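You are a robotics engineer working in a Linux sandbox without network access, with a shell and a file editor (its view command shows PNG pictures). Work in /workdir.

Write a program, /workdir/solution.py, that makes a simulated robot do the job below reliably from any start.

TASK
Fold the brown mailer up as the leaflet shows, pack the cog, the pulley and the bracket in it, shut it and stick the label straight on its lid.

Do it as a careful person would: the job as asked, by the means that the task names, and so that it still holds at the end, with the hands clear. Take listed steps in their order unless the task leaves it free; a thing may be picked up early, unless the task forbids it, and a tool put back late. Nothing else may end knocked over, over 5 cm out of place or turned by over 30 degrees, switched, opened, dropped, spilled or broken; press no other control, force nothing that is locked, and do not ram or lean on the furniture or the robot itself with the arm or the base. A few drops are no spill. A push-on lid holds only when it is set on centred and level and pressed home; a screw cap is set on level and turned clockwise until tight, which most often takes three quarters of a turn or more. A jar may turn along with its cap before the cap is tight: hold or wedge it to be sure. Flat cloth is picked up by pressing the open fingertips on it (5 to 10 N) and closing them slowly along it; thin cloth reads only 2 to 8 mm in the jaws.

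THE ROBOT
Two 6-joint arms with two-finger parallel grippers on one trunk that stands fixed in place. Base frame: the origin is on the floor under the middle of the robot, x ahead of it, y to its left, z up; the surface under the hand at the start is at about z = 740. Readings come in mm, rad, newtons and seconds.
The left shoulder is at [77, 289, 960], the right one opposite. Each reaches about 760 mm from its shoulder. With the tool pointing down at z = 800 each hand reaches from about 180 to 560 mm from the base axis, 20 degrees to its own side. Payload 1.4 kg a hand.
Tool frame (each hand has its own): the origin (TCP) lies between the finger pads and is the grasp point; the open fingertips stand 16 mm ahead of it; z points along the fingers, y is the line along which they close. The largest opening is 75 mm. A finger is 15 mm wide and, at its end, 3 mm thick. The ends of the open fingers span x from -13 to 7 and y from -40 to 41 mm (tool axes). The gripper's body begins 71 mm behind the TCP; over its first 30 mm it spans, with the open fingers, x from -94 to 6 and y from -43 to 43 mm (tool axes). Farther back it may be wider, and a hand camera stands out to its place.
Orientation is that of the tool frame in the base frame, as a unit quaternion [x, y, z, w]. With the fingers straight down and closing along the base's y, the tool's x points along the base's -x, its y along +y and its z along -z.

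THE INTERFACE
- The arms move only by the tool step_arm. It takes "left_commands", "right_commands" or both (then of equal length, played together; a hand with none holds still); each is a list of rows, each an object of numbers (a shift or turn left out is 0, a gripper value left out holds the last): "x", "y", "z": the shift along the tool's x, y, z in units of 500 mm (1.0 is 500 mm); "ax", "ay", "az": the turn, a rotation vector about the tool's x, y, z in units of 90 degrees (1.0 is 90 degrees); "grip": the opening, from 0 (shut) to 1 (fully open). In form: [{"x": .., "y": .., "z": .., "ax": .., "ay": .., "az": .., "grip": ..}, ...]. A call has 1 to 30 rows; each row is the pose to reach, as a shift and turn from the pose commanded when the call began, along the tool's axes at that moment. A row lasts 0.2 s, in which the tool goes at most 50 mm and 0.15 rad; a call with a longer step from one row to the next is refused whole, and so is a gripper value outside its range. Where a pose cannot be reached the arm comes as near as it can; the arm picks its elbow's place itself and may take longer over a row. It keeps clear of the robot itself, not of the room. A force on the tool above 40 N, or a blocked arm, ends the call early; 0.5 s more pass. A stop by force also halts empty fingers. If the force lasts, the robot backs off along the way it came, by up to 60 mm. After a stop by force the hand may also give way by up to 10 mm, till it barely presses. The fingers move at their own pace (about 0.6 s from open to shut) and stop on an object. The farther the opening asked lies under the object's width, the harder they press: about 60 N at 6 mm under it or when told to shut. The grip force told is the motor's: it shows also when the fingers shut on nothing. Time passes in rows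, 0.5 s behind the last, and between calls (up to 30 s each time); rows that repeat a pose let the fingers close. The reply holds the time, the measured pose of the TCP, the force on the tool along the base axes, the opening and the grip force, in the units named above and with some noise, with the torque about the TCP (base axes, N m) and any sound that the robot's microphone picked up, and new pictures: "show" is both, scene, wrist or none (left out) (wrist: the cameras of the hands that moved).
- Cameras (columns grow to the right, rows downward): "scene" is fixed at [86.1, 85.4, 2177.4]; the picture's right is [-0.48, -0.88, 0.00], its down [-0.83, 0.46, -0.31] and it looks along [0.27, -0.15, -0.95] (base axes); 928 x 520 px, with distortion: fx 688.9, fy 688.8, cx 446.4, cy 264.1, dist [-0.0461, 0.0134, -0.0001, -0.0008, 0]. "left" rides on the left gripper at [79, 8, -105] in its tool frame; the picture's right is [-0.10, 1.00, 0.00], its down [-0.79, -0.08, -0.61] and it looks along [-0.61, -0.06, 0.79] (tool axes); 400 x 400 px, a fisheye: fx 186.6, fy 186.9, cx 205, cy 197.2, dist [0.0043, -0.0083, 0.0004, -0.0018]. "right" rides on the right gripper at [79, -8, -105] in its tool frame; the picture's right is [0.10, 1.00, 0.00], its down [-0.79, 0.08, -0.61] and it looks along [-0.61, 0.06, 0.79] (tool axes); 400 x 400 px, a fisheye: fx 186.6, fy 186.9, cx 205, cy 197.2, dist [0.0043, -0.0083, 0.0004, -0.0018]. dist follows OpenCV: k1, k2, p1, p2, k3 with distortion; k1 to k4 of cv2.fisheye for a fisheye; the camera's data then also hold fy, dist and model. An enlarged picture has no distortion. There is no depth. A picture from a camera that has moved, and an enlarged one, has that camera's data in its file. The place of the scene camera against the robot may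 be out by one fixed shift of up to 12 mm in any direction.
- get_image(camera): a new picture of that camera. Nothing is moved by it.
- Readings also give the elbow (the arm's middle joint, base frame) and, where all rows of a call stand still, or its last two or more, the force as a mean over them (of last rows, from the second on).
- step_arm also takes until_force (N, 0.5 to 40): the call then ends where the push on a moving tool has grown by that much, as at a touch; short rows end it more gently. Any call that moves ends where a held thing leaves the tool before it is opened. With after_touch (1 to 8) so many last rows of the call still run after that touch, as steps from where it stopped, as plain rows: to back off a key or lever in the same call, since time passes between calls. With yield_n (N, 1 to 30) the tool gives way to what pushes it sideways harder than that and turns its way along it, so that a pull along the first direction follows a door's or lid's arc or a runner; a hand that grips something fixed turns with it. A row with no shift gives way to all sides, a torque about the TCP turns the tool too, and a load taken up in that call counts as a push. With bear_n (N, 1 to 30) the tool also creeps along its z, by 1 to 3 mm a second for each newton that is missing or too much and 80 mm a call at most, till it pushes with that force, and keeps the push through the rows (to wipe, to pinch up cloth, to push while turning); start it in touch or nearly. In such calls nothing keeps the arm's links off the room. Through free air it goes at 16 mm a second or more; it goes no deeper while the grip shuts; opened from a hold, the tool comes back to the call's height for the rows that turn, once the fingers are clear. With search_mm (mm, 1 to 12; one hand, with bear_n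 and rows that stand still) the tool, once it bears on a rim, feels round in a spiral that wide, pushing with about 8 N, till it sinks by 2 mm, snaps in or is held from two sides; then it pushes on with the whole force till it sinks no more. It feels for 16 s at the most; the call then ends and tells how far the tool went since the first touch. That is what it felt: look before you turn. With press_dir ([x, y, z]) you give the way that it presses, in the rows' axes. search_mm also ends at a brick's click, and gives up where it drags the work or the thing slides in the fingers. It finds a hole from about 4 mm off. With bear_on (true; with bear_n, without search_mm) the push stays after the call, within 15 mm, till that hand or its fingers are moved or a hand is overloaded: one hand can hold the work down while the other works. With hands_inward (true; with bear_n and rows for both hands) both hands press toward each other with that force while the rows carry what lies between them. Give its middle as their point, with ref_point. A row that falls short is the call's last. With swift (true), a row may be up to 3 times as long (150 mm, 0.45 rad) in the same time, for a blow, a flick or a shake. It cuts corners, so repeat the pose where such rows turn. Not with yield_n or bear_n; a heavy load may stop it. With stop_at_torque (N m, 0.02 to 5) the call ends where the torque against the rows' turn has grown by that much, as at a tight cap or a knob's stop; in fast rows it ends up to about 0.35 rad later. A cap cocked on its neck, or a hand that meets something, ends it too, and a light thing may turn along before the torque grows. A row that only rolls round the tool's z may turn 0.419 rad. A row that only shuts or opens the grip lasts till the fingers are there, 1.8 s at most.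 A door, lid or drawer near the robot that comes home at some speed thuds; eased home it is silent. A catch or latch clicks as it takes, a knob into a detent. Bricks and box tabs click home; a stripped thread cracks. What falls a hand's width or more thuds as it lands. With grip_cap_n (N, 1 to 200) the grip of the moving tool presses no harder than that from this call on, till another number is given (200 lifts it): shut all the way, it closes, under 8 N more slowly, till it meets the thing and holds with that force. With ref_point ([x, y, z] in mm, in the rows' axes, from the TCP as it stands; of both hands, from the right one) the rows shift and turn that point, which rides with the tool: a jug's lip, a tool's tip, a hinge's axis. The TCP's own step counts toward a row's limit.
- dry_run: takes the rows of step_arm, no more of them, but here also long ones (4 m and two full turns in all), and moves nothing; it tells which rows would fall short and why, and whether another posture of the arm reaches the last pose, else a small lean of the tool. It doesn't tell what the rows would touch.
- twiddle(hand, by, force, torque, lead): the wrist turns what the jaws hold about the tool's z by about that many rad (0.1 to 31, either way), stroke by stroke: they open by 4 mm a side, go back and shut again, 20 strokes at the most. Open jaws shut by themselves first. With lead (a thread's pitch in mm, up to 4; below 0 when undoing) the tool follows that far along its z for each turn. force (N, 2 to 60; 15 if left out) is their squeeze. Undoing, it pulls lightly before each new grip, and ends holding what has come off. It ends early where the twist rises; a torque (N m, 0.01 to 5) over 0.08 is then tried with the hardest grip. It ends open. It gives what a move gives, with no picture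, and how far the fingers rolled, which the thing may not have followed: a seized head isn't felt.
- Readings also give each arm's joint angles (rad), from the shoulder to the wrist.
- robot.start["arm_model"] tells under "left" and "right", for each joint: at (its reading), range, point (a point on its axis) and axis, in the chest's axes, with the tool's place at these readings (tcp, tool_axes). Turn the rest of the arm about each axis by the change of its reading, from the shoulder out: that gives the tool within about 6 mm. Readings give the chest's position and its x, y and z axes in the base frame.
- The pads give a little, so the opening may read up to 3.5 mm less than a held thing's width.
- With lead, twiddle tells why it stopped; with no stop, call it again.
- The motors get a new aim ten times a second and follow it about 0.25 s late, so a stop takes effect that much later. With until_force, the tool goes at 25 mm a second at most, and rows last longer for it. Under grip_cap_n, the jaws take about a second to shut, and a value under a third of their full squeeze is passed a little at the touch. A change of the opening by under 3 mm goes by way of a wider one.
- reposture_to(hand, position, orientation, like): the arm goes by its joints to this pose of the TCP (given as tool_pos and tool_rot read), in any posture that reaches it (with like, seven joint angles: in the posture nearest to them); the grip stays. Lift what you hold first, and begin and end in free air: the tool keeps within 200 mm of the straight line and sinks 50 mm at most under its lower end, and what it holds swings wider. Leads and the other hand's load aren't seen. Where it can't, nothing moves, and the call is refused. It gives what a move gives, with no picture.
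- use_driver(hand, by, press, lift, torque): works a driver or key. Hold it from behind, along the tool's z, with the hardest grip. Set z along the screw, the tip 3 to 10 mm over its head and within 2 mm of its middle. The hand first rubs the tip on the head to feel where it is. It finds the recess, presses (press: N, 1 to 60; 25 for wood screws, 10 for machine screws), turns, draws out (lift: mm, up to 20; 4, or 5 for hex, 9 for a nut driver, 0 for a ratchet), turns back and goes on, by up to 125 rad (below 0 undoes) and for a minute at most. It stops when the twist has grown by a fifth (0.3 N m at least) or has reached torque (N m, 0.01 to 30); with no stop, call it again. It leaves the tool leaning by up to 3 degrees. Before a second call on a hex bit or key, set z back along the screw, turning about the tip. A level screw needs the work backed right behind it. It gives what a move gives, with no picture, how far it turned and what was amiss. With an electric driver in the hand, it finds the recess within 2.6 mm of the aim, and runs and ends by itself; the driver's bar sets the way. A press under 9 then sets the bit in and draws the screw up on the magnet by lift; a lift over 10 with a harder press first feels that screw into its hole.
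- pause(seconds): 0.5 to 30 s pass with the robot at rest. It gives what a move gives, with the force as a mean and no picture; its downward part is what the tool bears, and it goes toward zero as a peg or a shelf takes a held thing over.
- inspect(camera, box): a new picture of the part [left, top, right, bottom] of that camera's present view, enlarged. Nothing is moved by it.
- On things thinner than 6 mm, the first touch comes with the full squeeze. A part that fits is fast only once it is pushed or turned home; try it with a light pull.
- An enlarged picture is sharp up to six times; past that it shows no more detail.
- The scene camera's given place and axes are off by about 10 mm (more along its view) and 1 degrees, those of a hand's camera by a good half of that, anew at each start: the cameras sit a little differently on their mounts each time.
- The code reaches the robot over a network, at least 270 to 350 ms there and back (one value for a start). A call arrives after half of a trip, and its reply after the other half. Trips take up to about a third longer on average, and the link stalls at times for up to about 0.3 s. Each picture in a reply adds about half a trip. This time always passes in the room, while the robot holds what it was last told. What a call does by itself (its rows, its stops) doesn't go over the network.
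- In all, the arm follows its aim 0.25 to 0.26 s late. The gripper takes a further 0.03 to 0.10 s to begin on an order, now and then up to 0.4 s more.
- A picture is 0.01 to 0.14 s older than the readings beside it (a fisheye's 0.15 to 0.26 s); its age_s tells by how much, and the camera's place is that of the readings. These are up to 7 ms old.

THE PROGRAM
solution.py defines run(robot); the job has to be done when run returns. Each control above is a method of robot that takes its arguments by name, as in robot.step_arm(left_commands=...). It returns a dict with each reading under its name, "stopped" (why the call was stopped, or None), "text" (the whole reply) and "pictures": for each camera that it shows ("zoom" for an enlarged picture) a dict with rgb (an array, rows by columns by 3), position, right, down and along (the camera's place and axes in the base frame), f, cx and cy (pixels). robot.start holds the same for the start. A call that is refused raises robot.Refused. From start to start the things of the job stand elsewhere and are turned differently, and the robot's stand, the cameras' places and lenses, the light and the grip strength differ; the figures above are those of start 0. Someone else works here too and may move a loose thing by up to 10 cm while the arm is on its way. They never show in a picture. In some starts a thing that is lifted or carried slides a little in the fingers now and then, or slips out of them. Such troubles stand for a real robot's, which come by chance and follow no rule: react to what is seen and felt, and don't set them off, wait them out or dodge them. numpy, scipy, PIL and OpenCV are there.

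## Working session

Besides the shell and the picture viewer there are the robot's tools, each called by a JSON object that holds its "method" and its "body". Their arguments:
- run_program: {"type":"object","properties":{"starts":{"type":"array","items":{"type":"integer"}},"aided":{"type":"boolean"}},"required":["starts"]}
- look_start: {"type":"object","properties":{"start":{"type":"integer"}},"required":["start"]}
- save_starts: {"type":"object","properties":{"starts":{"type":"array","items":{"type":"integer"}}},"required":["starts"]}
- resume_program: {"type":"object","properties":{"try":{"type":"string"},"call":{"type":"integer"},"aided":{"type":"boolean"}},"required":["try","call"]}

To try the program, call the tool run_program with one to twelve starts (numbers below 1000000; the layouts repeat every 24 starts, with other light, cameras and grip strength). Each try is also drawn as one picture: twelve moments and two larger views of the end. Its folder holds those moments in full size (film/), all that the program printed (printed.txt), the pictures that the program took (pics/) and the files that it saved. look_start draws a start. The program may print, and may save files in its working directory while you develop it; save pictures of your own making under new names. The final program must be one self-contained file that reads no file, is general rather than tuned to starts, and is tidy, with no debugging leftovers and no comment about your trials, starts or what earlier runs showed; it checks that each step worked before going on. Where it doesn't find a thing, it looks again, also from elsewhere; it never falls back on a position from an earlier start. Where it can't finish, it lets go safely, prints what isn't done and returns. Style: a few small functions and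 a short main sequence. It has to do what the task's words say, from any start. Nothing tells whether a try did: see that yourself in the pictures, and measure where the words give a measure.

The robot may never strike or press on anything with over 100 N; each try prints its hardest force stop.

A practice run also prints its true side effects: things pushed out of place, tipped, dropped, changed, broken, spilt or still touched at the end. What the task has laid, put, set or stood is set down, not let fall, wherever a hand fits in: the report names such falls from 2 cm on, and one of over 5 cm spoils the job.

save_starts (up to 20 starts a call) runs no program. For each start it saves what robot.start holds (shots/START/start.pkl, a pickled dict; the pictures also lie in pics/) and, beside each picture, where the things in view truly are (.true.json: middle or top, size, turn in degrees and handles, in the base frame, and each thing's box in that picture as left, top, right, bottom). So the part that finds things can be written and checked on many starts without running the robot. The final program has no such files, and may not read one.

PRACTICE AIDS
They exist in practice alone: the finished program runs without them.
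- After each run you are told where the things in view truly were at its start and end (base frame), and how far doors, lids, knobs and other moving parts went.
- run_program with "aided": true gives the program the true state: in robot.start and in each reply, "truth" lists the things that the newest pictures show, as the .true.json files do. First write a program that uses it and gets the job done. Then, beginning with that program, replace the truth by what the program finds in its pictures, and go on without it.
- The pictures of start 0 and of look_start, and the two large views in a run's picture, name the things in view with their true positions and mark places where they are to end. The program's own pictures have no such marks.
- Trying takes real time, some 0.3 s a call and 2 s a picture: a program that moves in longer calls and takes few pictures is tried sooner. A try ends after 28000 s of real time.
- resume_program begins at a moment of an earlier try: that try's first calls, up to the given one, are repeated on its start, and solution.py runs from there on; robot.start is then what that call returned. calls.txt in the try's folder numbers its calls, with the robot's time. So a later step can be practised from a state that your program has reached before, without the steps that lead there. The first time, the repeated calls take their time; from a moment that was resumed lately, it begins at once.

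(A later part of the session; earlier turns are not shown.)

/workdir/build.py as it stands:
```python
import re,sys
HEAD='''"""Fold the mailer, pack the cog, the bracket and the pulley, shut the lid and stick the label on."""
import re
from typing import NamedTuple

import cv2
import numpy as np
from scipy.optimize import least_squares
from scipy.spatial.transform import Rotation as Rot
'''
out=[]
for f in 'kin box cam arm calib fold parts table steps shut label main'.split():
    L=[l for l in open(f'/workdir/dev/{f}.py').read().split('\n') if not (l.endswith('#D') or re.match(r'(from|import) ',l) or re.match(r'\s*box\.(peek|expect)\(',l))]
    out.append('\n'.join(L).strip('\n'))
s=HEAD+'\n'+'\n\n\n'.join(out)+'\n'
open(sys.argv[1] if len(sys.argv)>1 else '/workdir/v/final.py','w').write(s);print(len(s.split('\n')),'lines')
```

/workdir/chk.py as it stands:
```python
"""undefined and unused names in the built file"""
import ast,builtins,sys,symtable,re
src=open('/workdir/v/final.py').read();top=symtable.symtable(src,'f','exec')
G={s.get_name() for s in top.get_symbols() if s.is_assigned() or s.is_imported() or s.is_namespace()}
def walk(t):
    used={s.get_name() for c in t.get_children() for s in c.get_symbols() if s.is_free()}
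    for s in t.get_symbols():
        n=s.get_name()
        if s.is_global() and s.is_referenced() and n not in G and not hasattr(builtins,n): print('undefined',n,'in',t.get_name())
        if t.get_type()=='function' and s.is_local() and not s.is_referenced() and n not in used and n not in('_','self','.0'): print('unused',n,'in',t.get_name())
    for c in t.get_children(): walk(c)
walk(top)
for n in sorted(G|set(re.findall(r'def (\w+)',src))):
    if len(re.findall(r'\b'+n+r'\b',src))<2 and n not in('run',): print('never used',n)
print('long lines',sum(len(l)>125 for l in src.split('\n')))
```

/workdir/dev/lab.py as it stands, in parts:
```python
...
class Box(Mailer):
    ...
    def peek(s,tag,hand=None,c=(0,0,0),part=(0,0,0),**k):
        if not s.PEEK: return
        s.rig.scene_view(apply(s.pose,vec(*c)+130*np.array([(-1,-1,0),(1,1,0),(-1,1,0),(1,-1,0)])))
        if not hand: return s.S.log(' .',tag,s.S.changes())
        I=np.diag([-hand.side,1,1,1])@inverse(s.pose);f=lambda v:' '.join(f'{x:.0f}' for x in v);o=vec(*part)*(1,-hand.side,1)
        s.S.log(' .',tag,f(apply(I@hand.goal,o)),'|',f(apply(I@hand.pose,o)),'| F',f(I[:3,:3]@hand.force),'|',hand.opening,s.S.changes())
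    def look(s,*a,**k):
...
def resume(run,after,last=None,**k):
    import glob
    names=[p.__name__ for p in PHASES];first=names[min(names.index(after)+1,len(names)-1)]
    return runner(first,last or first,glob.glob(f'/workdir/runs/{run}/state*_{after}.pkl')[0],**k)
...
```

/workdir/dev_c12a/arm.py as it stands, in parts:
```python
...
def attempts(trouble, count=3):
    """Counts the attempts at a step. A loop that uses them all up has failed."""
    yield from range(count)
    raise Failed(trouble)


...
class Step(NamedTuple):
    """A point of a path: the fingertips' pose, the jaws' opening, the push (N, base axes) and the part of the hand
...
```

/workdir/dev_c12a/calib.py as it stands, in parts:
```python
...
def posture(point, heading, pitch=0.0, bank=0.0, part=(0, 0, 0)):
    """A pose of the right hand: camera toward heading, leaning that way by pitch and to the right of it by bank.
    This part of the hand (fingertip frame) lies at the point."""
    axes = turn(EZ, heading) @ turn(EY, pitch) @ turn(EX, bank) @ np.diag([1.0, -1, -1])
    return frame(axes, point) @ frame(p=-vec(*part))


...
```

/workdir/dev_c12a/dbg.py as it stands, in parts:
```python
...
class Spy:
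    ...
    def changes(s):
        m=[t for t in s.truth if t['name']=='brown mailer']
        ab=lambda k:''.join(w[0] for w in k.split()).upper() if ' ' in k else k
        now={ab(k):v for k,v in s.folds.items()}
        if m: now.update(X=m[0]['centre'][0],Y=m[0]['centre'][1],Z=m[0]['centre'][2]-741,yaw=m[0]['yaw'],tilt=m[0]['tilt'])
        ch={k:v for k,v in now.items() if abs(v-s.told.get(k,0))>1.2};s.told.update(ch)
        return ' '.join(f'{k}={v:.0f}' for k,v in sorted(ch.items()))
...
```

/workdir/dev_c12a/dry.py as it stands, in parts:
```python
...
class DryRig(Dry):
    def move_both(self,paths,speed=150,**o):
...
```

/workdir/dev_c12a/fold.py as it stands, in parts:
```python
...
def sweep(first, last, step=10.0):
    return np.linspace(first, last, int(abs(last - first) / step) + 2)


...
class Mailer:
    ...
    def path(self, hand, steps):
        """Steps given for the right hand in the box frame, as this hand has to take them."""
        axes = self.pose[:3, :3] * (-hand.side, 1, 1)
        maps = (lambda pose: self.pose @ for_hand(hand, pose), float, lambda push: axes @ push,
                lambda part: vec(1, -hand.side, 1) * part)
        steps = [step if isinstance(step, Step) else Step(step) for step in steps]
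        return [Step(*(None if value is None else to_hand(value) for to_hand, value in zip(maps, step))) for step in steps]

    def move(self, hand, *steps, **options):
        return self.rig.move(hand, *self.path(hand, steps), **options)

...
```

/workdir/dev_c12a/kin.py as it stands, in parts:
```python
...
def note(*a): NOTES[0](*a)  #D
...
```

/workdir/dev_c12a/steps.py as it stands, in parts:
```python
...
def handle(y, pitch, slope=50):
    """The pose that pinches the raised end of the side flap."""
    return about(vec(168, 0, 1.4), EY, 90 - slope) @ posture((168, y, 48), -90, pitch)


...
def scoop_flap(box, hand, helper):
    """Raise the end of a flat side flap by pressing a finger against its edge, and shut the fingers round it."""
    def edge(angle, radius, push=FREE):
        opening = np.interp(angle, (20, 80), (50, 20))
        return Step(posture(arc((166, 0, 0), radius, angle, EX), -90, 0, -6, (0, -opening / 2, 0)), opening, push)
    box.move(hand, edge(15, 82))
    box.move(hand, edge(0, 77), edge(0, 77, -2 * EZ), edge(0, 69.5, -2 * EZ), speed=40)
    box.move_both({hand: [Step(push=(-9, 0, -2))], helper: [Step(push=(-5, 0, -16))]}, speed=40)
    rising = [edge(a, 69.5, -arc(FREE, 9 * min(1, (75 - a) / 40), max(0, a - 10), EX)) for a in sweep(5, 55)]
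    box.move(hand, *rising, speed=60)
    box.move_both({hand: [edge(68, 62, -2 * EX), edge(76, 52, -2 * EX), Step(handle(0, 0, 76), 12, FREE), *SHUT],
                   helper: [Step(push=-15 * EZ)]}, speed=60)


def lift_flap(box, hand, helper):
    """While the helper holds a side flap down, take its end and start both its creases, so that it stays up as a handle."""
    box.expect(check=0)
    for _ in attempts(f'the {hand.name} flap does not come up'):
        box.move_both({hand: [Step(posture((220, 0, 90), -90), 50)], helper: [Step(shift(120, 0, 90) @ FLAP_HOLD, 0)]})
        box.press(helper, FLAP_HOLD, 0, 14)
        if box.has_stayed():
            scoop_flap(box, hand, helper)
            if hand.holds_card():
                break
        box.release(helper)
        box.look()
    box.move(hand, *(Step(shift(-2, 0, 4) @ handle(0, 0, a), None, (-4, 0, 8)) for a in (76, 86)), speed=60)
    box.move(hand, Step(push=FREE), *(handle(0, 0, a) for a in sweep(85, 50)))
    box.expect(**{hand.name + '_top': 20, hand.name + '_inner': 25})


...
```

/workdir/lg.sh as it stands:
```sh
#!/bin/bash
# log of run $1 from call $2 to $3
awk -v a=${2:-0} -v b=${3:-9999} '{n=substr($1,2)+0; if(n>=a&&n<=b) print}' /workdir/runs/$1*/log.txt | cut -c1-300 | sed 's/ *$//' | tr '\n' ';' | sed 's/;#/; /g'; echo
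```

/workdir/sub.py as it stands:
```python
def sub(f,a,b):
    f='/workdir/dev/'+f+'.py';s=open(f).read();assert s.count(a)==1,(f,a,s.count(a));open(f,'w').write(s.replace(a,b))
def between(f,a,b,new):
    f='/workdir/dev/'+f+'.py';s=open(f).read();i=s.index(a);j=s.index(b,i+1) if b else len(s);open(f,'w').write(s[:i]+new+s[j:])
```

{"method": "resume_program", "body": {"try": "101_start999", "call": 243, "aided": true}}

```text
start 999: the program ran to its end; ended at 463 s after 73 calls; force stops 0; side effects: post box left side is still touched; picture: runs/102_start999/film.png
truly, at the start (base frame, mm): brown mailer middle [440.0, 84.0, 741.0], turned 75.0 degrees; cog middle [484.0, 491.0, 748.0], turned 59.0 degrees; brown mailer inside top [437.0, 85.0, 743.0], turned 75.0 degrees; pulley middle [593.0, 281.0, 748.0], turned 159.0 degrees; bracket middle [434.0, 369.0, 748.0], turned -175.0 degrees; label middle [543.0, -345.0, 815.0], turned -90.0 degrees; brown mailer left back ear middle [329.0, -2.0, 741.0], turned to 0.0 degrees (shut 90.0, open 0.0); brown mailer left lid wing middle [249.0, 26.0, 741.0], turned to 0.0 degrees (shut 90.0, open 0.0); brown mailer left wall top middle [397.0, -75.0, 741.0], turned to -0.0 degrees (shut 90.0, open 0.0); brown mailer left outer wall middle [406.0, -39.0, 741.0], turned to -0.0 degrees (shut 90.0, open 0.0); brown mailer left inner wall middle [387.0, -110.0, 741.0], turned to -0.0 degrees (shut 90.0, open 0.0); brown mailer lid middle [277.0, 129.0, 741.0], turned to -0.0 degrees (shut 90.0, open 0.0); brown mailer back wall middle [358.0, 107.0, 741.0], turned to -0.0 degrees (shut 90.0, open 0.0); brown mailer tuck flap middle [200.0, 151.0, 741.0], turned to -0.0 degrees (shut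 90.0, open 0.0); brown mailer left front ear middle [491.0, -47.0, 741.0], turned to -0.0 degrees (shut 90.0, open 0.0); brown mailer front wall middle [523.0, 62.0, 741.0], turned to 0.0 degrees (shut 90.0, open 0.0)
truly, at the end (base frame, mm): brown mailer middle [393.0, 21.0, 741.0], turned -90.0 degrees; cog middle [484.0, 491.0, 748.0], turned 59.0 degrees; brown mailer inside top [397.0, 21.0, 743.0], turned -90.0 degrees; pulley middle [637.0, 371.0, 748.0], turned 166.0 degrees; bracket middle [442.0, 409.0, 748.0], turned -163.0 degrees; label middle [543.0, -345.0, 815.0], turned -90.0 degrees; brown mailer left outer wall middle [393.0, 148.0, 741.0], turned to -0.0 degrees (shut 90.0, open 0.0); brown mailer left wall top middle [393.0, 186.0, 741.0], turned to 0.4 degrees (shut 90.0, open 0.0); brown mailer left inner wall middle [393.0, 222.0, 741.0], turned to -0.4 degrees (shut 90.0, open 0.0); brown mailer left back ear middle [477.0, 133.0, 742.0], turned to 0.0 degrees (shut 90.0, open 0.0); brown mailer left front ear middle [309.0, 133.0, 742.0], turned to 0.4 degrees (shut 90.0, open 0.0); brown mailer back wall middle [479.0, 21.0, 742.0], turned to 0.0 degrees (shut 90.0, open 0.0); brown mailer front wall middle [308.0, 21.0, 742.0], turned to 0.2 degrees (shut 90.0, open 0.0); brown mailer left lid wing middle [562.0, 128.0, 742.0], turned to 0.4 degrees (shut 90.0, open 0.0); brown mailer lid middle [563.0, 21.0, 742.0], turned to -0.0 degrees (shut 90.0, open 0.0); brown mailer right back ear middle [477.0, -92.0, 742.0], turned to 0.4 degrees (shut 90.0, open 0.0)
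truly, parts that move: brown mailer left back ear turns from 90 (shut) to 0 (open) degrees: 0 at the start, 0 to 0.5 on the way, 0 at the end; brown mailer left lid wing turns from 90 (shut) to 0 (open) degrees: 0 at the start, 0 to 0.5 on the way, 0.4 at the end; brown mailer left wall top turns from 90 (shut) to 0 (open) degrees: -0 at the start, -0 to 10.8 on the way, 0.4 at the end; brown mailer left outer wall turns from 90 (shut) to 0 (open) degrees: -0 at the start, -0.1 to 0.1 on the way, -0 at the end; brown mailer left inner wall turns from 90 (shut) to 0 (open) degrees: -0 at the start, -0.6 to 10.9 on the way, -0.4 at the end; brown mailer lid turns from 90 (shut) to 0 (open) degrees: -0 at the start, -0 to 0.1 on the way, -0 at the end; brown mailer back wall turns from 90 (shut) to 0 (open) degrees: -0 at the start, -0.1 to -0 on the way, 0 at the end; brown mailer tuck flap turns from 90 (shut) to 0 (open) degrees: -0 at the start, -0 to 0.3 on the way, 0.3 at the end
```

```bash
cd /workdir; cat runs/102*/log.txt | cut -c1-200
```

```text
#230 extra RI=32 RT=12  
#234 extra   
#238 try 2 -6 9 0 (-0.6 -3.7 -2) (-3.9 8.4 1.8) 22
#243 try 2 -6 9 0 (-2 -3.6 -1.8) (0.1 9.5 2.1) 21
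#248 try 5 -6 9 0 (-1.6 -3.6 -2.5) (-2.1 8 4.3) 21
#253 try 2 -14 9 0 (-1.1 -3.7 -1.1) (-1.9 8.9 2.5) 21
#258 try 2 0 9 0 (0.1 -22 2.6) (-1.3 4.6 0.4) 0.1
#263 try 2 -6 12 0 (-0.7 -4.9 -1.7) (-0.4 12 3.8) 21
#268 try 2 -6 9 25 (-2.7 -4 -1.9) (1 7.7 0.6) 22
#273 try 5 -14 12 0 (-1.5 -4.7 -1.9) (-2.7 11 5.3) 20
#278 try 2 -6 9 0 (-0.9 -3.5 -2) (-0.5 8.1 1.7) 21
#283 try 5 -6 9 0 (-1.6 -3.6 -2.2) (-1.3 8.2 4) 21
#288 try 2 -14 9 0 (-2.9 -3.5 -1.1) (-0.1 7.2 1.9) 20
#293 try 2 -6 12 0 (-1.3 -5 -1.8) (-1.1 10 3.1) 21
#298 try 2 -6 9 0 (-2.5 -3.9 -1.8) (0.5 8.1 3.1) 21
#299 == extra
```

```bash
cd /workdir; cat > e3.py <<'E'
from sub import *
between('steps','''    def edge(angle, radius, push=FREE):''','def lift_flap','''    def edge(angle, radius, push=FREE, opening=44):
        return Step(posture(arc((166, 0, 0), radius, angle, EX), -90, 0, -9, (0, -opening / 2, 0)), opening, push)
    box.move(hand, edge(15, 82))
    box.move(hand, edge(0, 77), edge(0, 77, -3 * EZ), edge(0, 69.5, -3 * EZ), speed=40)
    box.move_both({hand: [Step(push=(-9, 0, -3))], helper: [Step(push=(-5, 0, -16))]}, speed=40)
    rising = [edge(a, np.interp(a, (20, 55), (69.5, 63)), -arc(FREE, 9 * min(1, (75 - a) / 40), max(0, a - 10), EX))
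              for a in sweep(5, 55)]
    box.move(hand, *rising, edge(68, 58, -2 * EX), speed=60)
    box.peek('risen', hand, part=(0, -22, 0))
    box.move_both({hand: [edge(76, 52, -2 * EX, 22), Step(handle(0, 0, 76), 12, FREE), *SHUT],
                   helper: [Step(push=-15 * EZ)]}, speed=60)


''')
sub('steps',"attempts(f'the {hand.name} flap does not come up')","attempts(f'the {hand.name} flap does not come up', 5)")
sub('steps',"Step(posture((220, 0, 90), -90), 50)","Step(posture((220, 0, 90), -90), 44)")
E
python e3.py; cat > solution.py <<'E'
import sys; sys.path.insert(0,'/workdir/dev')
from lab import *
def extra(box):
    hand,helper=box.rig.hands
    box.look(right_top=12,right_inner=32);box.PEEK=True
    lift_flap(box,hand,helper);note(hand.opening,box.S.changes())
run=resume('101_start999','lay_out',extra=extra,sync=True)
E
python -c "import solution"
```

```text
(no output)
```

{"method": "resume_program", "body": {"try": "101_start999", "call": 243, "aided": true}}

```text
start 999: the program ran to its end; ended at 400 s after 28 calls; force stops 0; side effects: post box left side is still touched; post box left inner is still touched; picture: runs/103_start999/film.png
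truly, at the start (base frame, mm): brown mailer middle [440.0, 84.0, 741.0], turned 75.0 degrees; cog middle [484.0, 491.0, 748.0], turned 59.0 degrees; brown mailer inside top [437.0, 85.0, 743.0], turned 75.0 degrees; pulley middle [593.0, 281.0, 748.0], turned 159.0 degrees; bracket middle [434.0, 369.0, 748.0], turned -175.0 degrees; label middle [543.0, -345.0, 815.0], turned -90.0 degrees; brown mailer left back ear middle [329.0, -2.0, 741.0], turned to 0.0 degrees (shut 90.0, open 0.0); brown mailer left lid wing middle [249.0, 26.0, 741.0], turned to 0.0 degrees (shut 90.0, open 0.0); brown mailer left wall top middle [397.0, -75.0, 741.0], turned to -0.0 degrees (shut 90.0, open 0.0); brown mailer left outer wall middle [406.0, -39.0, 741.0], turned to -0.0 degrees (shut 90.0, open 0.0); brown mailer left inner wall middle [387.0, -110.0, 741.0], turned to -0.0 degrees (shut 90.0, open 0.0); brown mailer lid middle [277.0, 129.0, 741.0], turned to -0.0 degrees (shut 90.0, open 0.0); brown mailer back wall middle [358.0, 107.0, 741.0], turned to -0.0 degrees (shut 90.0, open 0.0); brown mailer tuck flap middle [200.0, 151.0, 741.0], turned to -0.0 degrees (shut 90.0, open 0.0); brown mailer left front ear middle [491.0, -47.0, 741.0], turned to -0.0 degrees (shut 90.0, open 0.0); brown mailer front wall middle [523.0, 62.0, 741.0], turned to 0.0 degrees (shut 90.0, open 0.0)
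truly, at the end (base frame, mm): brown mailer middle [393.0, 21.0, 742.0], turned -90.0 degrees; cog middle [484.0, 491.0, 748.0], turned 59.0 degrees; brown mailer inside top [397.0, 21.0, 743.0], turned -90.0 degrees; pulley middle [637.0, 371.0, 748.0], turned 166.0 degrees; bracket middle [442.0, 409.0, 748.0], turned -163.0 degrees; label middle [543.0, -345.0, 815.0], turned -90.0 degrees; brown mailer left outer wall middle [393.0, 149.0, 741.0], turned to -0.1 degrees (shut 90.0, open 0.0); brown mailer left inner wall middle [393.0, 211.0, 768.0], turned to 39.8 degrees (shut 90.0, open 0.0); brown mailer left wall top middle [393.0, 186.0, 742.0], turned to 10.1 degrees (shut 90.0, open 0.0); brown mailer left back ear middle [477.0, 134.0, 742.0], turned to 0.1 degrees (shut 90.0, open 0.0); brown mailer left front ear middle [309.0, 134.0, 742.0], turned to 0.4 degrees (shut 90.0, open 0.0); brown mailer back wall middle [479.0, 21.0, 741.0], turned to 0.0 degrees (shut 90.0, open 0.0); brown mailer front wall middle [308.0, 21.0, 742.0], turned to 0.3 degrees (shut 90.0, open 0.0); brown mailer left lid wing middle [562.0, 128.0, 742.0], turned to 0.4 degrees (shut 90.0, open 0.0); brown mailer lid middle [563.0, 21.0, 742.0], turned to -0.0 degrees (shut 90.0, open 0.0); brown mailer right back ear middle [477.0, -91.0, 742.0], turned to 0.4 degrees (shut 90.0, open 0.0)
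truly, parts that move: brown mailer left back ear turns from 90 (shut) to 0 (open) degrees: 0 at the start, 0 to 0.1 on the way, 0.1 at the end; brown mailer left lid wing turns from 90 (shut) to 0 (open) degrees: 0 at the start, 0 to 0.4 on the way, 0.4 at the end; brown mailer left wall top turns from 90 (shut) to 0 (open) degrees: -0 at the start, -0.3 to 25.1 on the way, 10.1 at the end; brown mailer left outer wall turns from 90 (shut) to 0 (open) degrees: -0 at the start, -0.1 to -0 on the way, -0.1 at the end; brown mailer left inner wall turns from 90 (shut) to 0 (open) degrees: -0 at the start, -0.1 to 66.9 on the way, 39.8 at the end; brown mailer lid turns from 90 (shut) to 0 (open) degrees: -0 at the start, -0 to -0 on the way, -0 at the end; brown mailer back wall turns from 90 (shut) to 0 (open) degrees: -0 at the start, -0 to -0 on the way, 0 at the end; brown mailer tuck flap turns from 90 (shut) to 0 (open) degrees: -0 at the start, -0 to -0 on the way, -0 at the end
```

```bash
cd /workdir; cat runs/103*/log.txt | cut -c1-200; grep -h "passed its limit" runs/09*/log.txt runs/10*/log.txt | cut -c1-120; grep -l "passed its limit" runs/09*/log.txt runs/10*/log.txt; grep -h "label way" runs/101*/log.txt runs/098*/log.txt| cut -d' ' -f4- | tr '\n' ';'; sed -n '/^#502 /,/^#503 /p' runs/101_start1002/full.txt | cut -c1-400 | head -20
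```

```text
#230 extra RI=32 RT=12  !front-5 
#234 lift_flap   !front-5 
#239  . risen 188 0 54 | 202 -2 57 | F 5 0 4 | 44.6 LI=47 LT=11
#242 lift_flap LI=29 LT=0  !LI-30 
#246 lift_flap   !LI-30 
#251  . risen 188 0 54 | 182 -2 50 | F 1 -0 -1 | 44.2 LI=63 LT=12
#254 2.3 LI=40 LT=10
#254 == extra
#357 STOP row 1 (left hand): the force on the tool passed its limit at 40 N
#255 STOP row 2 (right hand): the force on the tool passed its limit at 40 N
#65 STOP row 4 (left hand): the force on the tool passed its limit at 40 N
#109 STOP row 14 (right hand): the force on the tool passed its limit at 40 N
#489 STOP row 9 (right hand): the force on the tool passed its limit at 40 N
#502 STOP row 9 (right hand): the force on the tool passed its limit at 40 N
#515 STOP row 8 (right hand): the force on the tool passed its limit at 54 N
#502 STOP row 14 (right hand): the force on the tool passed its limit at 40 N
runs/090_start25/log.txt
runs/090_start28/log.txt
runs/090_start31/log.txt
runs/091_start48/log.txt
runs/094_start52/log.txt
runs/094_start71/log.txt
runs/101_start1002/log.txt
35 15 -90 0.65;35 15 -90 0.65;55 15 -90 0.45;55 0 -90 0.37;35 -30 -90 0.43;35 15 -90 0.65;35 15 -90 0.65;35 45 90 0.41;35 15 -90 0.65;45 0 -90 0.43;35 15 -90 0.65;#502 step_arm {'right_commands': 16}
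time: 1034.3
left_tool_pos: [203.2, 563.7, 1000.1]
left_tool_rot: [-0.021, 1.0, 0.013, -0.008]
left_ft_force: [-0.1, -0.6, 0.2]
left_mean force: [0.04, 0.14, -0.04]
left_ft_torque: [0.0, 0.0, 0.04]
left_opening: 49.6
left_gripper_force: 0.2
left_joint angles: [-0.941, 0.194, 0.0, 1.536, 1.401, 1.6, -0.901]
left_elbow: [102.0, 357.1, 1219.1]
right_tool_pos: [380.0, -419.7, 849.5]
right_tool_rot: [-0.56, 0.761, -0.191, 0.267]
right_ft_force: [-1.3, -1.2, -0.7]
right_mean force: [-3.87, 1.05, 3.26]
right_ft_torque: [0.08, -0.06, 0.17]
right_opening: 0.0
right_gripper_force: 53.2
right_joint angles: [-0.335, -0.016, 0.0, 2.599, -0.079, 1.356, -1.534]
right_elbow: [75.0, -304.9, 1224.0]
```

```bash
cd /workdir; cat > e4.py <<'E'
from sub import *
between('steps','''    rising = [edge(a, np.interp''','def lift_flap','''    rising = [edge(a, 69.5, -arc(FREE, 9 * min(1, (95 - a) / 50), max(0, a - 10), EX)) for a in sweep(5, 62)]
    box.move(hand, *rising, edge(55, 72), speed=60)
    box.move_both({hand: [edge(30, 80), edge(9, 80), edge(12, 54)], helper: [Step(push=-15 * EZ)]}, speed=100)
    box.peek('under', hand, part=(0, -22, 0))
    box.move(hand, *(edge(a, 52) for a in sweep(20, 65)), edge(76, 52, -2 * EX, 22), Step(handle(0, 0, 76), 12, FREE),
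             *SHUT, speed=60)


''')
sub('steps','"""Raise the end of a flat side flap by pressing a finger against its edge, and shut the fingers round it."""','"""Bend a flat side flap up by pressing a finger against its edge, then reach under its end and pinch it."""')
E
python e4.py; python -c "import solution"; ./lg.sh 094_start52 480 492;  ./lg.sh 094_start71 495 518
```

```text
#488 shut_lid* LT=90 back=91 front=89 lid=91 tuck=88 ERR (0.1 -2.8 0.7); 492 == shut_lid;
#502 shut_lid* LT=89 back=91 front=87 lid=91 tuck=88 ERR (-0.6 -1.7 -0.5) !RI+12 !RW+17 !tuck+35; 506 == shut_lid; 507 stick_label; 509 found label (-5 4.5 -1) 0.97; 509 label way 55 0 -90 0.37; 514 close look ((4.8 1.6) 0.5) 0.96; 515 STOP row 8 (right hand): the force on the tool passed its limit at 54 N;
```

{"method": "resume_program", "body": {"try": "101_start999", "call": 243, "aided": true}}

```text
start 999: the program ran to its end; ended at 382 s after 17 calls; force stops 0; side effects: post box left side is still touched; post box left inner is still touched; picture: runs/104_start999/film.png
truly, at the start (base frame, mm): brown mailer middle [440.0, 84.0, 741.0], turned 75.0 degrees; cog middle [484.0, 491.0, 748.0], turned 59.0 degrees; brown mailer inside top [437.0, 85.0, 743.0], turned 75.0 degrees; pulley middle [593.0, 281.0, 748.0], turned 159.0 degrees; bracket middle [434.0, 369.0, 748.0], turned -175.0 degrees; label middle [543.0, -345.0, 815.0], turned -90.0 degrees; brown mailer left back ear middle [329.0, -2.0, 741.0], turned to 0.0 degrees (shut 90.0, open 0.0); brown mailer left lid wing middle [249.0, 26.0, 741.0], turned to 0.0 degrees (shut 90.0, open 0.0); brown mailer left wall top middle [397.0, -75.0, 741.0], turned to -0.0 degrees (shut 90.0, open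 0.0); brown mailer left outer wall middle [406.0, -39.0, 741.0], turned to -0.0 degrees (shut 90.0, open 0.0); brown mailer left inner wall middle [387.0, -110.0, 741.0], turned to -0.0 degrees (shut 90.0, open 0.0); brown mailer lid middle [277.0, 129.0, 741.0], turned to -0.0 degrees (shut 90.0, open 0.0); brown mailer back wall middle [358.0, 107.0, 741.0], turned to -0.0 degrees (shut 90.0, open 0.0); brown mailer tuck flap middle [200.0, 151.0, 741.0], turned to -0.0 degrees (shut 90.0, open 0.0); brown mailer left front ear middle [491.0, -47.0, 741.0], turned to -0.0 degrees (shut 90.0, open 0.0); brown mailer front wall middle [523.0, 62.0, 741.0], turned to 0.0 degrees (shut 90.0, open 0.0)
truly, at the end (base frame, mm): brown mailer middle [394.0, 21.0, 742.0], turned -90.0 degrees; cog middle [484.0, 491.0, 748.0], turned 59.0 degrees; brown mailer inside top [398.0, 21.0, 743.0], turned -90.0 degrees; pulley middle [637.0, 371.0, 748.0], turned 166.0 degrees; bracket middle [442.0, 409.0, 748.0], turned -163.0 degrees; label middle [543.0, -345.0, 815.0], turned -90.0 degrees; brown mailer left outer wall middle [393.0, 148.0, 741.0], turned to -0.1 degrees (shut 90.0, open 0.0); brown mailer left inner wall middle [393.0, 210.0, 768.0], turned to 42.3 degrees (shut 90.0, open 0.0); brown mailer left wall top middle [393.0, 186.0, 742.0], turned to 7.9 degrees (shut 90.0, open 0.0); brown mailer left back ear middle [477.0, 134.0, 742.0], turned to 0.0 degrees (shut 90.0, open 0.0); brown mailer left front ear middle [309.0, 133.0, 742.0], turned to 0.4 degrees (shut 90.0, open 0.0); brown mailer back wall middle [479.0, 21.0, 742.0], turned to 0.0 degrees (shut 90.0, open 0.0); brown mailer front wall middle [309.0, 21.0, 742.0], turned to 0.2 degrees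 (shut 90.0, open 0.0); brown mailer left lid wing middle [562.0, 128.0, 742.0], turned to 0.4 degrees (shut 90.0, open 0.0); brown mailer lid middle [563.0, 21.0, 742.0], turned to -0.0 degrees (shut 90.0, open 0.0); brown mailer right back ear middle [478.0, -91.0, 742.0], turned to 0.4 degrees (shut 90.0, open 0.0)
truly, parts that move: brown mailer left back ear turns from 90 (shut) to 0 (open) degrees: 0 at the start, 0 to 0 on the way, 0 at the end; brown mailer left lid wing turns from 90 (shut) to 0 (open) degrees: 0 at the start, 0 to 0.4 on the way, 0.4 at the end; brown mailer left wall top turns from 90 (shut) to 0 (open) degrees: -0 at the start, -0 to 24.5 on the way, 7.9 at the end; brown mailer left outer wall turns from 90 (shut) to 0 (open) degrees: -0 at the start, -0.1 to -0 on the way, -0.1 at the end; brown mailer left inner wall turns from 90 (shut) to 0 (open) degrees: -0 at the start, -0.1 to 68 on the way, 42.3 at the end; brown mailer lid turns from 90 (shut) to 0 (open) degrees: -0 at the start, -0 to -0 on the way, -0 at the end; brown mailer back wall turns from 90 (shut) to 0 (open) degrees: -0 at the start, -0.1 to -0 on the way, 0 at the end; brown mailer tuck flap turns from 90 (shut) to 0 (open) degrees: -0 at the start, -0 to -0 on the way, -0 at the end
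```

```bash
cd /workdir; cat runs/104*/log.txt | cut -c1-200; grep -o '"name": "label[^}]*}' start0/pics/*scene*.json shots/1/pics/*scene*true.json 2>/dev/null | cut -c1-400 | head -4; ls runs/101_start1002/pics | grep png | sort -n | tail -9 | tr '\n' ' '
```

```text
#230 extra RI=32 RT=12  !front-5 
#234 lift_flap   !front-5 
#240  . under 219 0 11 | 233 0 11 | F 3 1 -0 | 44.6 LI=13
#243 2.3 LI=42 LT=8
#243 == extra
shots/1/pics/000_scene.true.json:"name": "label", "centre": [519.0, -320.0, 815.0], "size": [60.0, 80.0, 0.0], "yaw": -55.0, "tilt": 0, "foot_top_z": [815.0, 816.0], "box": [563, 154, 614, 205]}
548_zoom.png 549_scene.png 550_zoom.png 555_zoom.png 564_zoom.png 565_zoom.png 576_zoom.png 594_zoom.png 595_zoom.png 
```

```bash
cd /workdir; cat > e5.py <<'E'
from sub import *
sub('steps',"[edge(30, 80), edge(9, 80), edge(12, 54)]","[edge(30, 80), edge(14, 78), edge(19, 56)]")
sub('steps',"edge(a, 52) for a in sweep(20, 65)","edge(a, 52) for a in sweep(26, 65)")
E
python e5.py; python -c "import solution"
```

```text
(no output)
```

{"method": "resume_program", "body": {"try": "101_start999", "call": 243, "aided": true}}

```text
start 999: the program ran to its end; ended at 407 s after 30 calls; force stops 0; side effects: post box left side is still touched; post box left inner is still touched; picture: runs/105_start999/film.png
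truly, at the start (base frame, mm): brown mailer middle [440.0, 84.0, 741.0], turned 75.0 degrees; cog middle [484.0, 491.0, 748.0], turned 59.0 degrees; brown mailer inside top [437.0, 85.0, 743.0], turned 75.0 degrees; pulley middle [593.0, 281.0, 748.0], turned 159.0 degrees; bracket middle [434.0, 369.0, 748.0], turned -175.0 degrees; label middle [543.0, -345.0, 815.0], turned -90.0 degrees; brown mailer left back ear middle [329.0, -2.0, 741.0], turned to 0.0 degrees (shut 90.0, open 0.0); brown mailer left lid wing middle [249.0, 26.0, 741.0], turned to 0.0 degrees (shut 90.0, open 0.0); brown mailer left wall top middle [397.0, -75.0, 741.0], turned to -0.0 degrees (shut 90.0, open 0.0); brown mailer left outer wall middle [406.0, -39.0, 741.0], turned to -0.0 degrees (shut 90.0, open 0.0); brown mailer left inner wall middle [387.0, -110.0, 741.0], turned to -0.0 degrees (shut 90.0, open 0.0); brown mailer lid middle [277.0, 129.0, 741.0], turned to -0.0 degrees (shut 90.0, open 0.0); brown mailer back wall middle [358.0, 107.0, 741.0], turned to -0.0 degrees (shut 90.0, open 0.0); brown mailer tuck flap middle [200.0, 151.0, 741.0], turned to -0.0 degrees (shut 90.0, open 0.0); brown mailer left front ear middle [491.0, -47.0, 741.0], turned to -0.0 degrees (shut 90.0, open 0.0); brown mailer front wall middle [523.0, 62.0, 741.0], turned to 0.0 degrees (shut 90.0, open 0.0)
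truly, at the end (base frame, mm): brown mailer middle [393.0, 21.0, 742.0], turned -90.0 degrees; cog middle [484.0, 491.0, 748.0], turned 59.0 degrees; brown mailer inside top [397.0, 21.0, 743.0], turned -90.0 degrees; pulley middle [637.0, 371.0, 748.0], turned 166.0 degrees; bracket middle [442.0, 409.0, 748.0], turned -163.0 degrees; label middle [543.0, -345.0, 815.0], turned -90.0 degrees; brown mailer left outer wall middle [393.0, 149.0, 741.0], turned to -0.1 degrees (shut 90.0, open 0.0); brown mailer left wall top middle [394.0, 186.0, 742.0], turned to 11.3 degrees (shut 90.0, open 0.0); brown mailer left inner wall middle [394.0, 211.0, 768.0], turned to 38.9 degrees (shut 90.0, open 0.0); brown mailer left back ear middle [477.0, 134.0, 742.0], turned to 0.1 degrees (shut 90.0, open 0.0); brown mailer left front ear middle [309.0, 134.0, 742.0], turned to 0.4 degrees (shut 90.0, open 0.0); brown mailer back wall middle [479.0, 21.0, 742.0], turned to -0.0 degrees (shut 90.0, open 0.0); brown mailer front wall middle [308.0, 21.0, 742.0], turned to 0.2 degrees (shut 90.0, open 0.0); brown mailer left lid wing middle [562.0, 128.0, 742.0], turned to 0.4 degrees (shut 90.0, open 0.0); brown mailer lid middle [563.0, 21.0, 742.0], turned to -0.0 degrees (shut 90.0, open 0.0); brown mailer right back ear middle [477.0, -92.0, 742.0], turned to 0.4 degrees (shut 90.0, open 0.0)
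truly, parts that move: brown mailer left back ear turns from 90 (shut) to 0 (open) degrees: 0 at the start, 0 to 0.1 on the way, 0.1 at the end; brown mailer left lid wing turns from 90 (shut) to 0 (open) degrees: 0 at the start, 0 to 0.4 on the way, 0.4 at the end; brown mailer left wall top turns from 90 (shut) to 0 (open) degrees: -0 at the start, -0 to 29.2 on the way, 11.3 at the end; brown mailer left outer wall turns from 90 (shut) to 0 (open) degrees: -0 at the start, -0.1 to -0 on the way, -0.1 at the end; brown mailer left inner wall turns from 90 (shut) to 0 (open) degrees: -0 at the start, -0.1 to 61.3 on the way, 38.9 at the end; brown mailer lid turns from 90 (shut) to 0 (open) degrees: -0 at the start, -0 to -0 on the way, -0 at the end; brown mailer back wall turns from 90 (shut) to 0 (open) degrees: -0 at the start, -0.1 to -0 on the way, -0 at the end; brown mailer tuck flap turns from 90 (shut) to 0 (open) degrees: -0 at the start, -0 to -0 on the way, -0 at the end
```

```bash
cd /workdir; cat runs/105*/log.txt | cut -c1-200; python build.py; python chk.py; python build.py /workdir/solution.py; python -c "import solution"; wc -l solution.py; head -30 solution.py
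```

```text
#230 extra RI=32 RT=12  !front-5 
#234 lift_flap   
#240  . under 219 0 18 | 231 0 18 | F 4 0 2 | 44.6 LI=14
#243 lift_flap   !LI-15 
#247 lift_flap   !LI-15 
#253  . under 219 0 18 | 227 0 19 | F 3 -1 1 | 44.2 LI=20 LT=5
#256 2.3 LI=39 LT=11
#256 == extra
2001 lines
unused margin in surroundings
unused corners in surroundings
unused pose in cover
unused pose in outline_in
unused frames in outline_in
unused centres in gravity_torques
unused weights in gravity_torques
unused speed in move_both
unused plan in move_both
unused names in visible_edges
unused creases in visible_edges
unused sharp in visible_edges
unused blur in climb
unused maps in path
unused radius in circle
unused centre in circle
unused outline in prism
unused overview in find_parts
unused pitches in grasps
unused table in put_aside
unused laid in put_aside
unused swing in put_aside
unused only in make_ready
unused pose in lay_in
unused hand in spot
unused give in fold_wing
unused lean in tuck_in
long lines 0
2001 lines
2000 solution.py
"""Fold the mailer, pack the cog, the bracket and the pulley, shut the lid and stick the label on."""
import re
from typing import NamedTuple

import cv2
import numpy as np
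from scipy.optimize import least_squares
from scipy.spatial.transform import Rotation as Rot

# ---------------------------------------------------------------- geometry
HANDS = ('left', 'right')
SIDE = {'left': 1.0, 'right': -1.0}
EX, EY, EZ = np.eye(3)
TABLE = 740.0
TIP = np.array([0.0, 0.0, 16.0])            # middle of the shut fingertips, tool frame


def vec(*v):
    return np.array(v, float)


def unit(v):
    v = np.asarray(v, float)
    return v / np.linalg.norm(v, axis=-1, keepdims=True)


def rotation(rotvec):
    return cv2.Rodrigues(np.asarray(rotvec, float))[0]
```

```bash
cd /workdir; cat > e6.py <<'E'
from sub import *
sub('steps',"[edge(30, 80), edge(14, 78), edge(19, 56)]","[edge(30, 80), edge(5, 78), edge(7, 58)]")
sub('steps',"edge(a, 52) for a in sweep(26, 65)","edge(a, 52) for a in sweep(15, 65)")
sub('steps',"sweep(5, 62)]\n    box.move(hand, *rising, edge(55, 72)","sweep(5, 68)]\n    box.move(hand, *rising, edge(58, 72)")
E
python e6.py; cat > solution.py <<'E'
import sys; sys.path.insert(0,'/workdir/dev')
from lab import *
def extra(box):
    hand,helper=box.rig.hands
    box.look(right_top=12,right_inner=32);box.PEEK=True
    lift_flap(box,hand,helper);note(hand.opening,box.S.changes())
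run=resume('101_start999','lay_out',extra=extra,sync=True)
E
python -c "import solution"
```

```text
(no output)
```

{"method": "resume_program", "body": {"try": "101_start999", "call": 243, "aided": true}}

```text
start 999: the program ran to its end; ended at 383 s after 17 calls; force stops 0; side effects: post box left side is still touched; post box left inner is still touched; picture: runs/106_start999/film.png
truly, at the start (base frame, mm): brown mailer middle [440.0, 84.0, 741.0], turned 75.0 degrees; cog middle [484.0, 491.0, 748.0], turned 59.0 degrees; brown mailer inside top [437.0, 85.0, 743.0], turned 75.0 degrees; pulley middle [593.0, 281.0, 748.0], turned 159.0 degrees; bracket middle [434.0, 369.0, 748.0], turned -175.0 degrees; label middle [543.0, -345.0, 815.0], turned -90.0 degrees; brown mailer left back ear middle [329.0, -2.0, 741.0], turned to 0.0 degrees (shut 90.0, open 0.0); brown mailer left lid wing middle [249.0, 26.0, 741.0], turned to 0.0 degrees (shut 90.0, open 0.0); brown mailer left wall top middle [397.0, -75.0, 741.0], turned to -0.0 degrees (shut 90.0, open 0.0); brown mailer left outer wall middle [406.0, -39.0, 741.0], turned to -0.0 degrees (shut 90.0, open 0.0); brown mailer left inner wall middle [387.0, -110.0, 741.0], turned to -0.0 degrees (shut 90.0, open 0.0); brown mailer lid middle [277.0, 129.0, 741.0], turned to -0.0 degrees (shut 90.0, open 0.0); brown mailer back wall middle [358.0, 107.0, 741.0], turned to -0.0 degrees (shut 90.0, open 0.0); brown mailer tuck flap middle [200.0, 151.0, 741.0], turned to -0.0 degrees (shut 90.0, open 0.0); brown mailer left front ear middle [491.0, -47.0, 741.0], turned to -0.0 degrees (shut 90.0, open 0.0); brown mailer front wall middle [523.0, 62.0, 741.0], turned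 to 0.0 degrees (shut 90.0, open 0.0)
truly, at the end (base frame, mm): brown mailer middle [394.0, 21.0, 742.0], turned -90.0 degrees; cog middle [484.0, 491.0, 748.0], turned 59.0 degrees; brown mailer inside top [398.0, 21.0, 743.0], turned -90.0 degrees; pulley middle [637.0, 371.0, 748.0], turned 166.0 degrees; bracket middle [442.0, 409.0, 748.0], turned -163.0 degrees; label middle [543.0, -345.0, 815.0], turned -90.0 degrees; brown mailer left outer wall middle [393.0, 148.0, 741.0], turned to -0.1 degrees (shut 90.0, open 0.0); brown mailer left inner wall middle [393.0, 210.0, 768.0], turned to 43.6 degrees (shut 90.0, open 0.0); brown mailer left wall top middle [393.0, 186.0, 742.0], turned to 6.9 degrees (shut 90.0, open 0.0); brown mailer left back ear middle [477.0, 134.0, 742.0], turned to 0.0 degrees (shut 90.0, open 0.0); brown mailer left front ear middle [309.0, 133.0, 742.0], turned to 0.4 degrees (shut 90.0, open 0.0); brown mailer back wall middle [480.0, 21.0, 742.0], turned to -0.0 degrees (shut 90.0, open 0.0); brown mailer front wall middle [309.0, 21.0, 742.0], turned to 0.2 degrees (shut 90.0, open 0.0); brown mailer left lid wing middle [562.0, 129.0, 742.0], turned to 0.4 degrees (shut 90.0, open 0.0); brown mailer lid middle [563.0, 22.0, 742.0], turned to -0.0 degrees (shut 90.0, open 0.0); brown mailer right back ear middle [478.0, -91.0, 742.0], turned to 0.4 degrees (shut 90.0, open 0.0)
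truly, parts that move: brown mailer left back ear turns from 90 (shut) to 0 (open) degrees: 0 at the start, 0 to 0 on the way, 0 at the end; brown mailer left lid wing turns from 90 (shut) to 0 (open) degrees: 0 at the start, 0 to 0.4 on the way, 0.4 at the end; brown mailer left wall top turns from 90 (shut) to 0 (open) degrees: -0 at the start, -0 to 22.6 on the way, 6.9 at the end; brown mailer left outer wall turns from 90 (shut) to 0 (open) degrees: -0 at the start, -0.1 to -0 on the way, -0.1 at the end; brown mailer left inner wall turns from 90 (shut) to 0 (open) degrees: -0 at the start, -0.2 to 67.8 on the way, 43.6 at the end; brown mailer lid turns from 90 (shut) to 0 (open) degrees: -0 at the start, -0 to -0 on the way, -0 at the end; brown mailer back wall turns from 90 (shut) to 0 (open) degrees: -0 at the start, -0.1 to -0 on the way, -0 at the end; brown mailer tuck flap turns from 90 (shut) to 0 (open) degrees: -0 at the start, -0 to -0 on the way, -0 at the end
```

```bash
cd /workdir; cat runs/106*/log.txt | cut -c1-200; python build.py /workdir/solution.py; python -c "import solution"
```

```text
#230 extra RI=32 RT=12  !front-5 
#234 lift_flap   !front-5 
#240  . under 224 0 7 | 230 1 7 | F 3 -3 1 | 44.6 LI=19
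#243 2.3 LI=44 LT=7
#243 == extra
2001 lines
```

```bash
cd /workdir; python build.py /workdir/solution.py; python -c "import solution"; grep -c "" solution.py; grep -n "sys\.\|pickle\|note(\|peek\|open(" solution.py; cp solution.py v/final_107.py; cp -r dev dev_c12b
```

```text
2001 lines
2000
```

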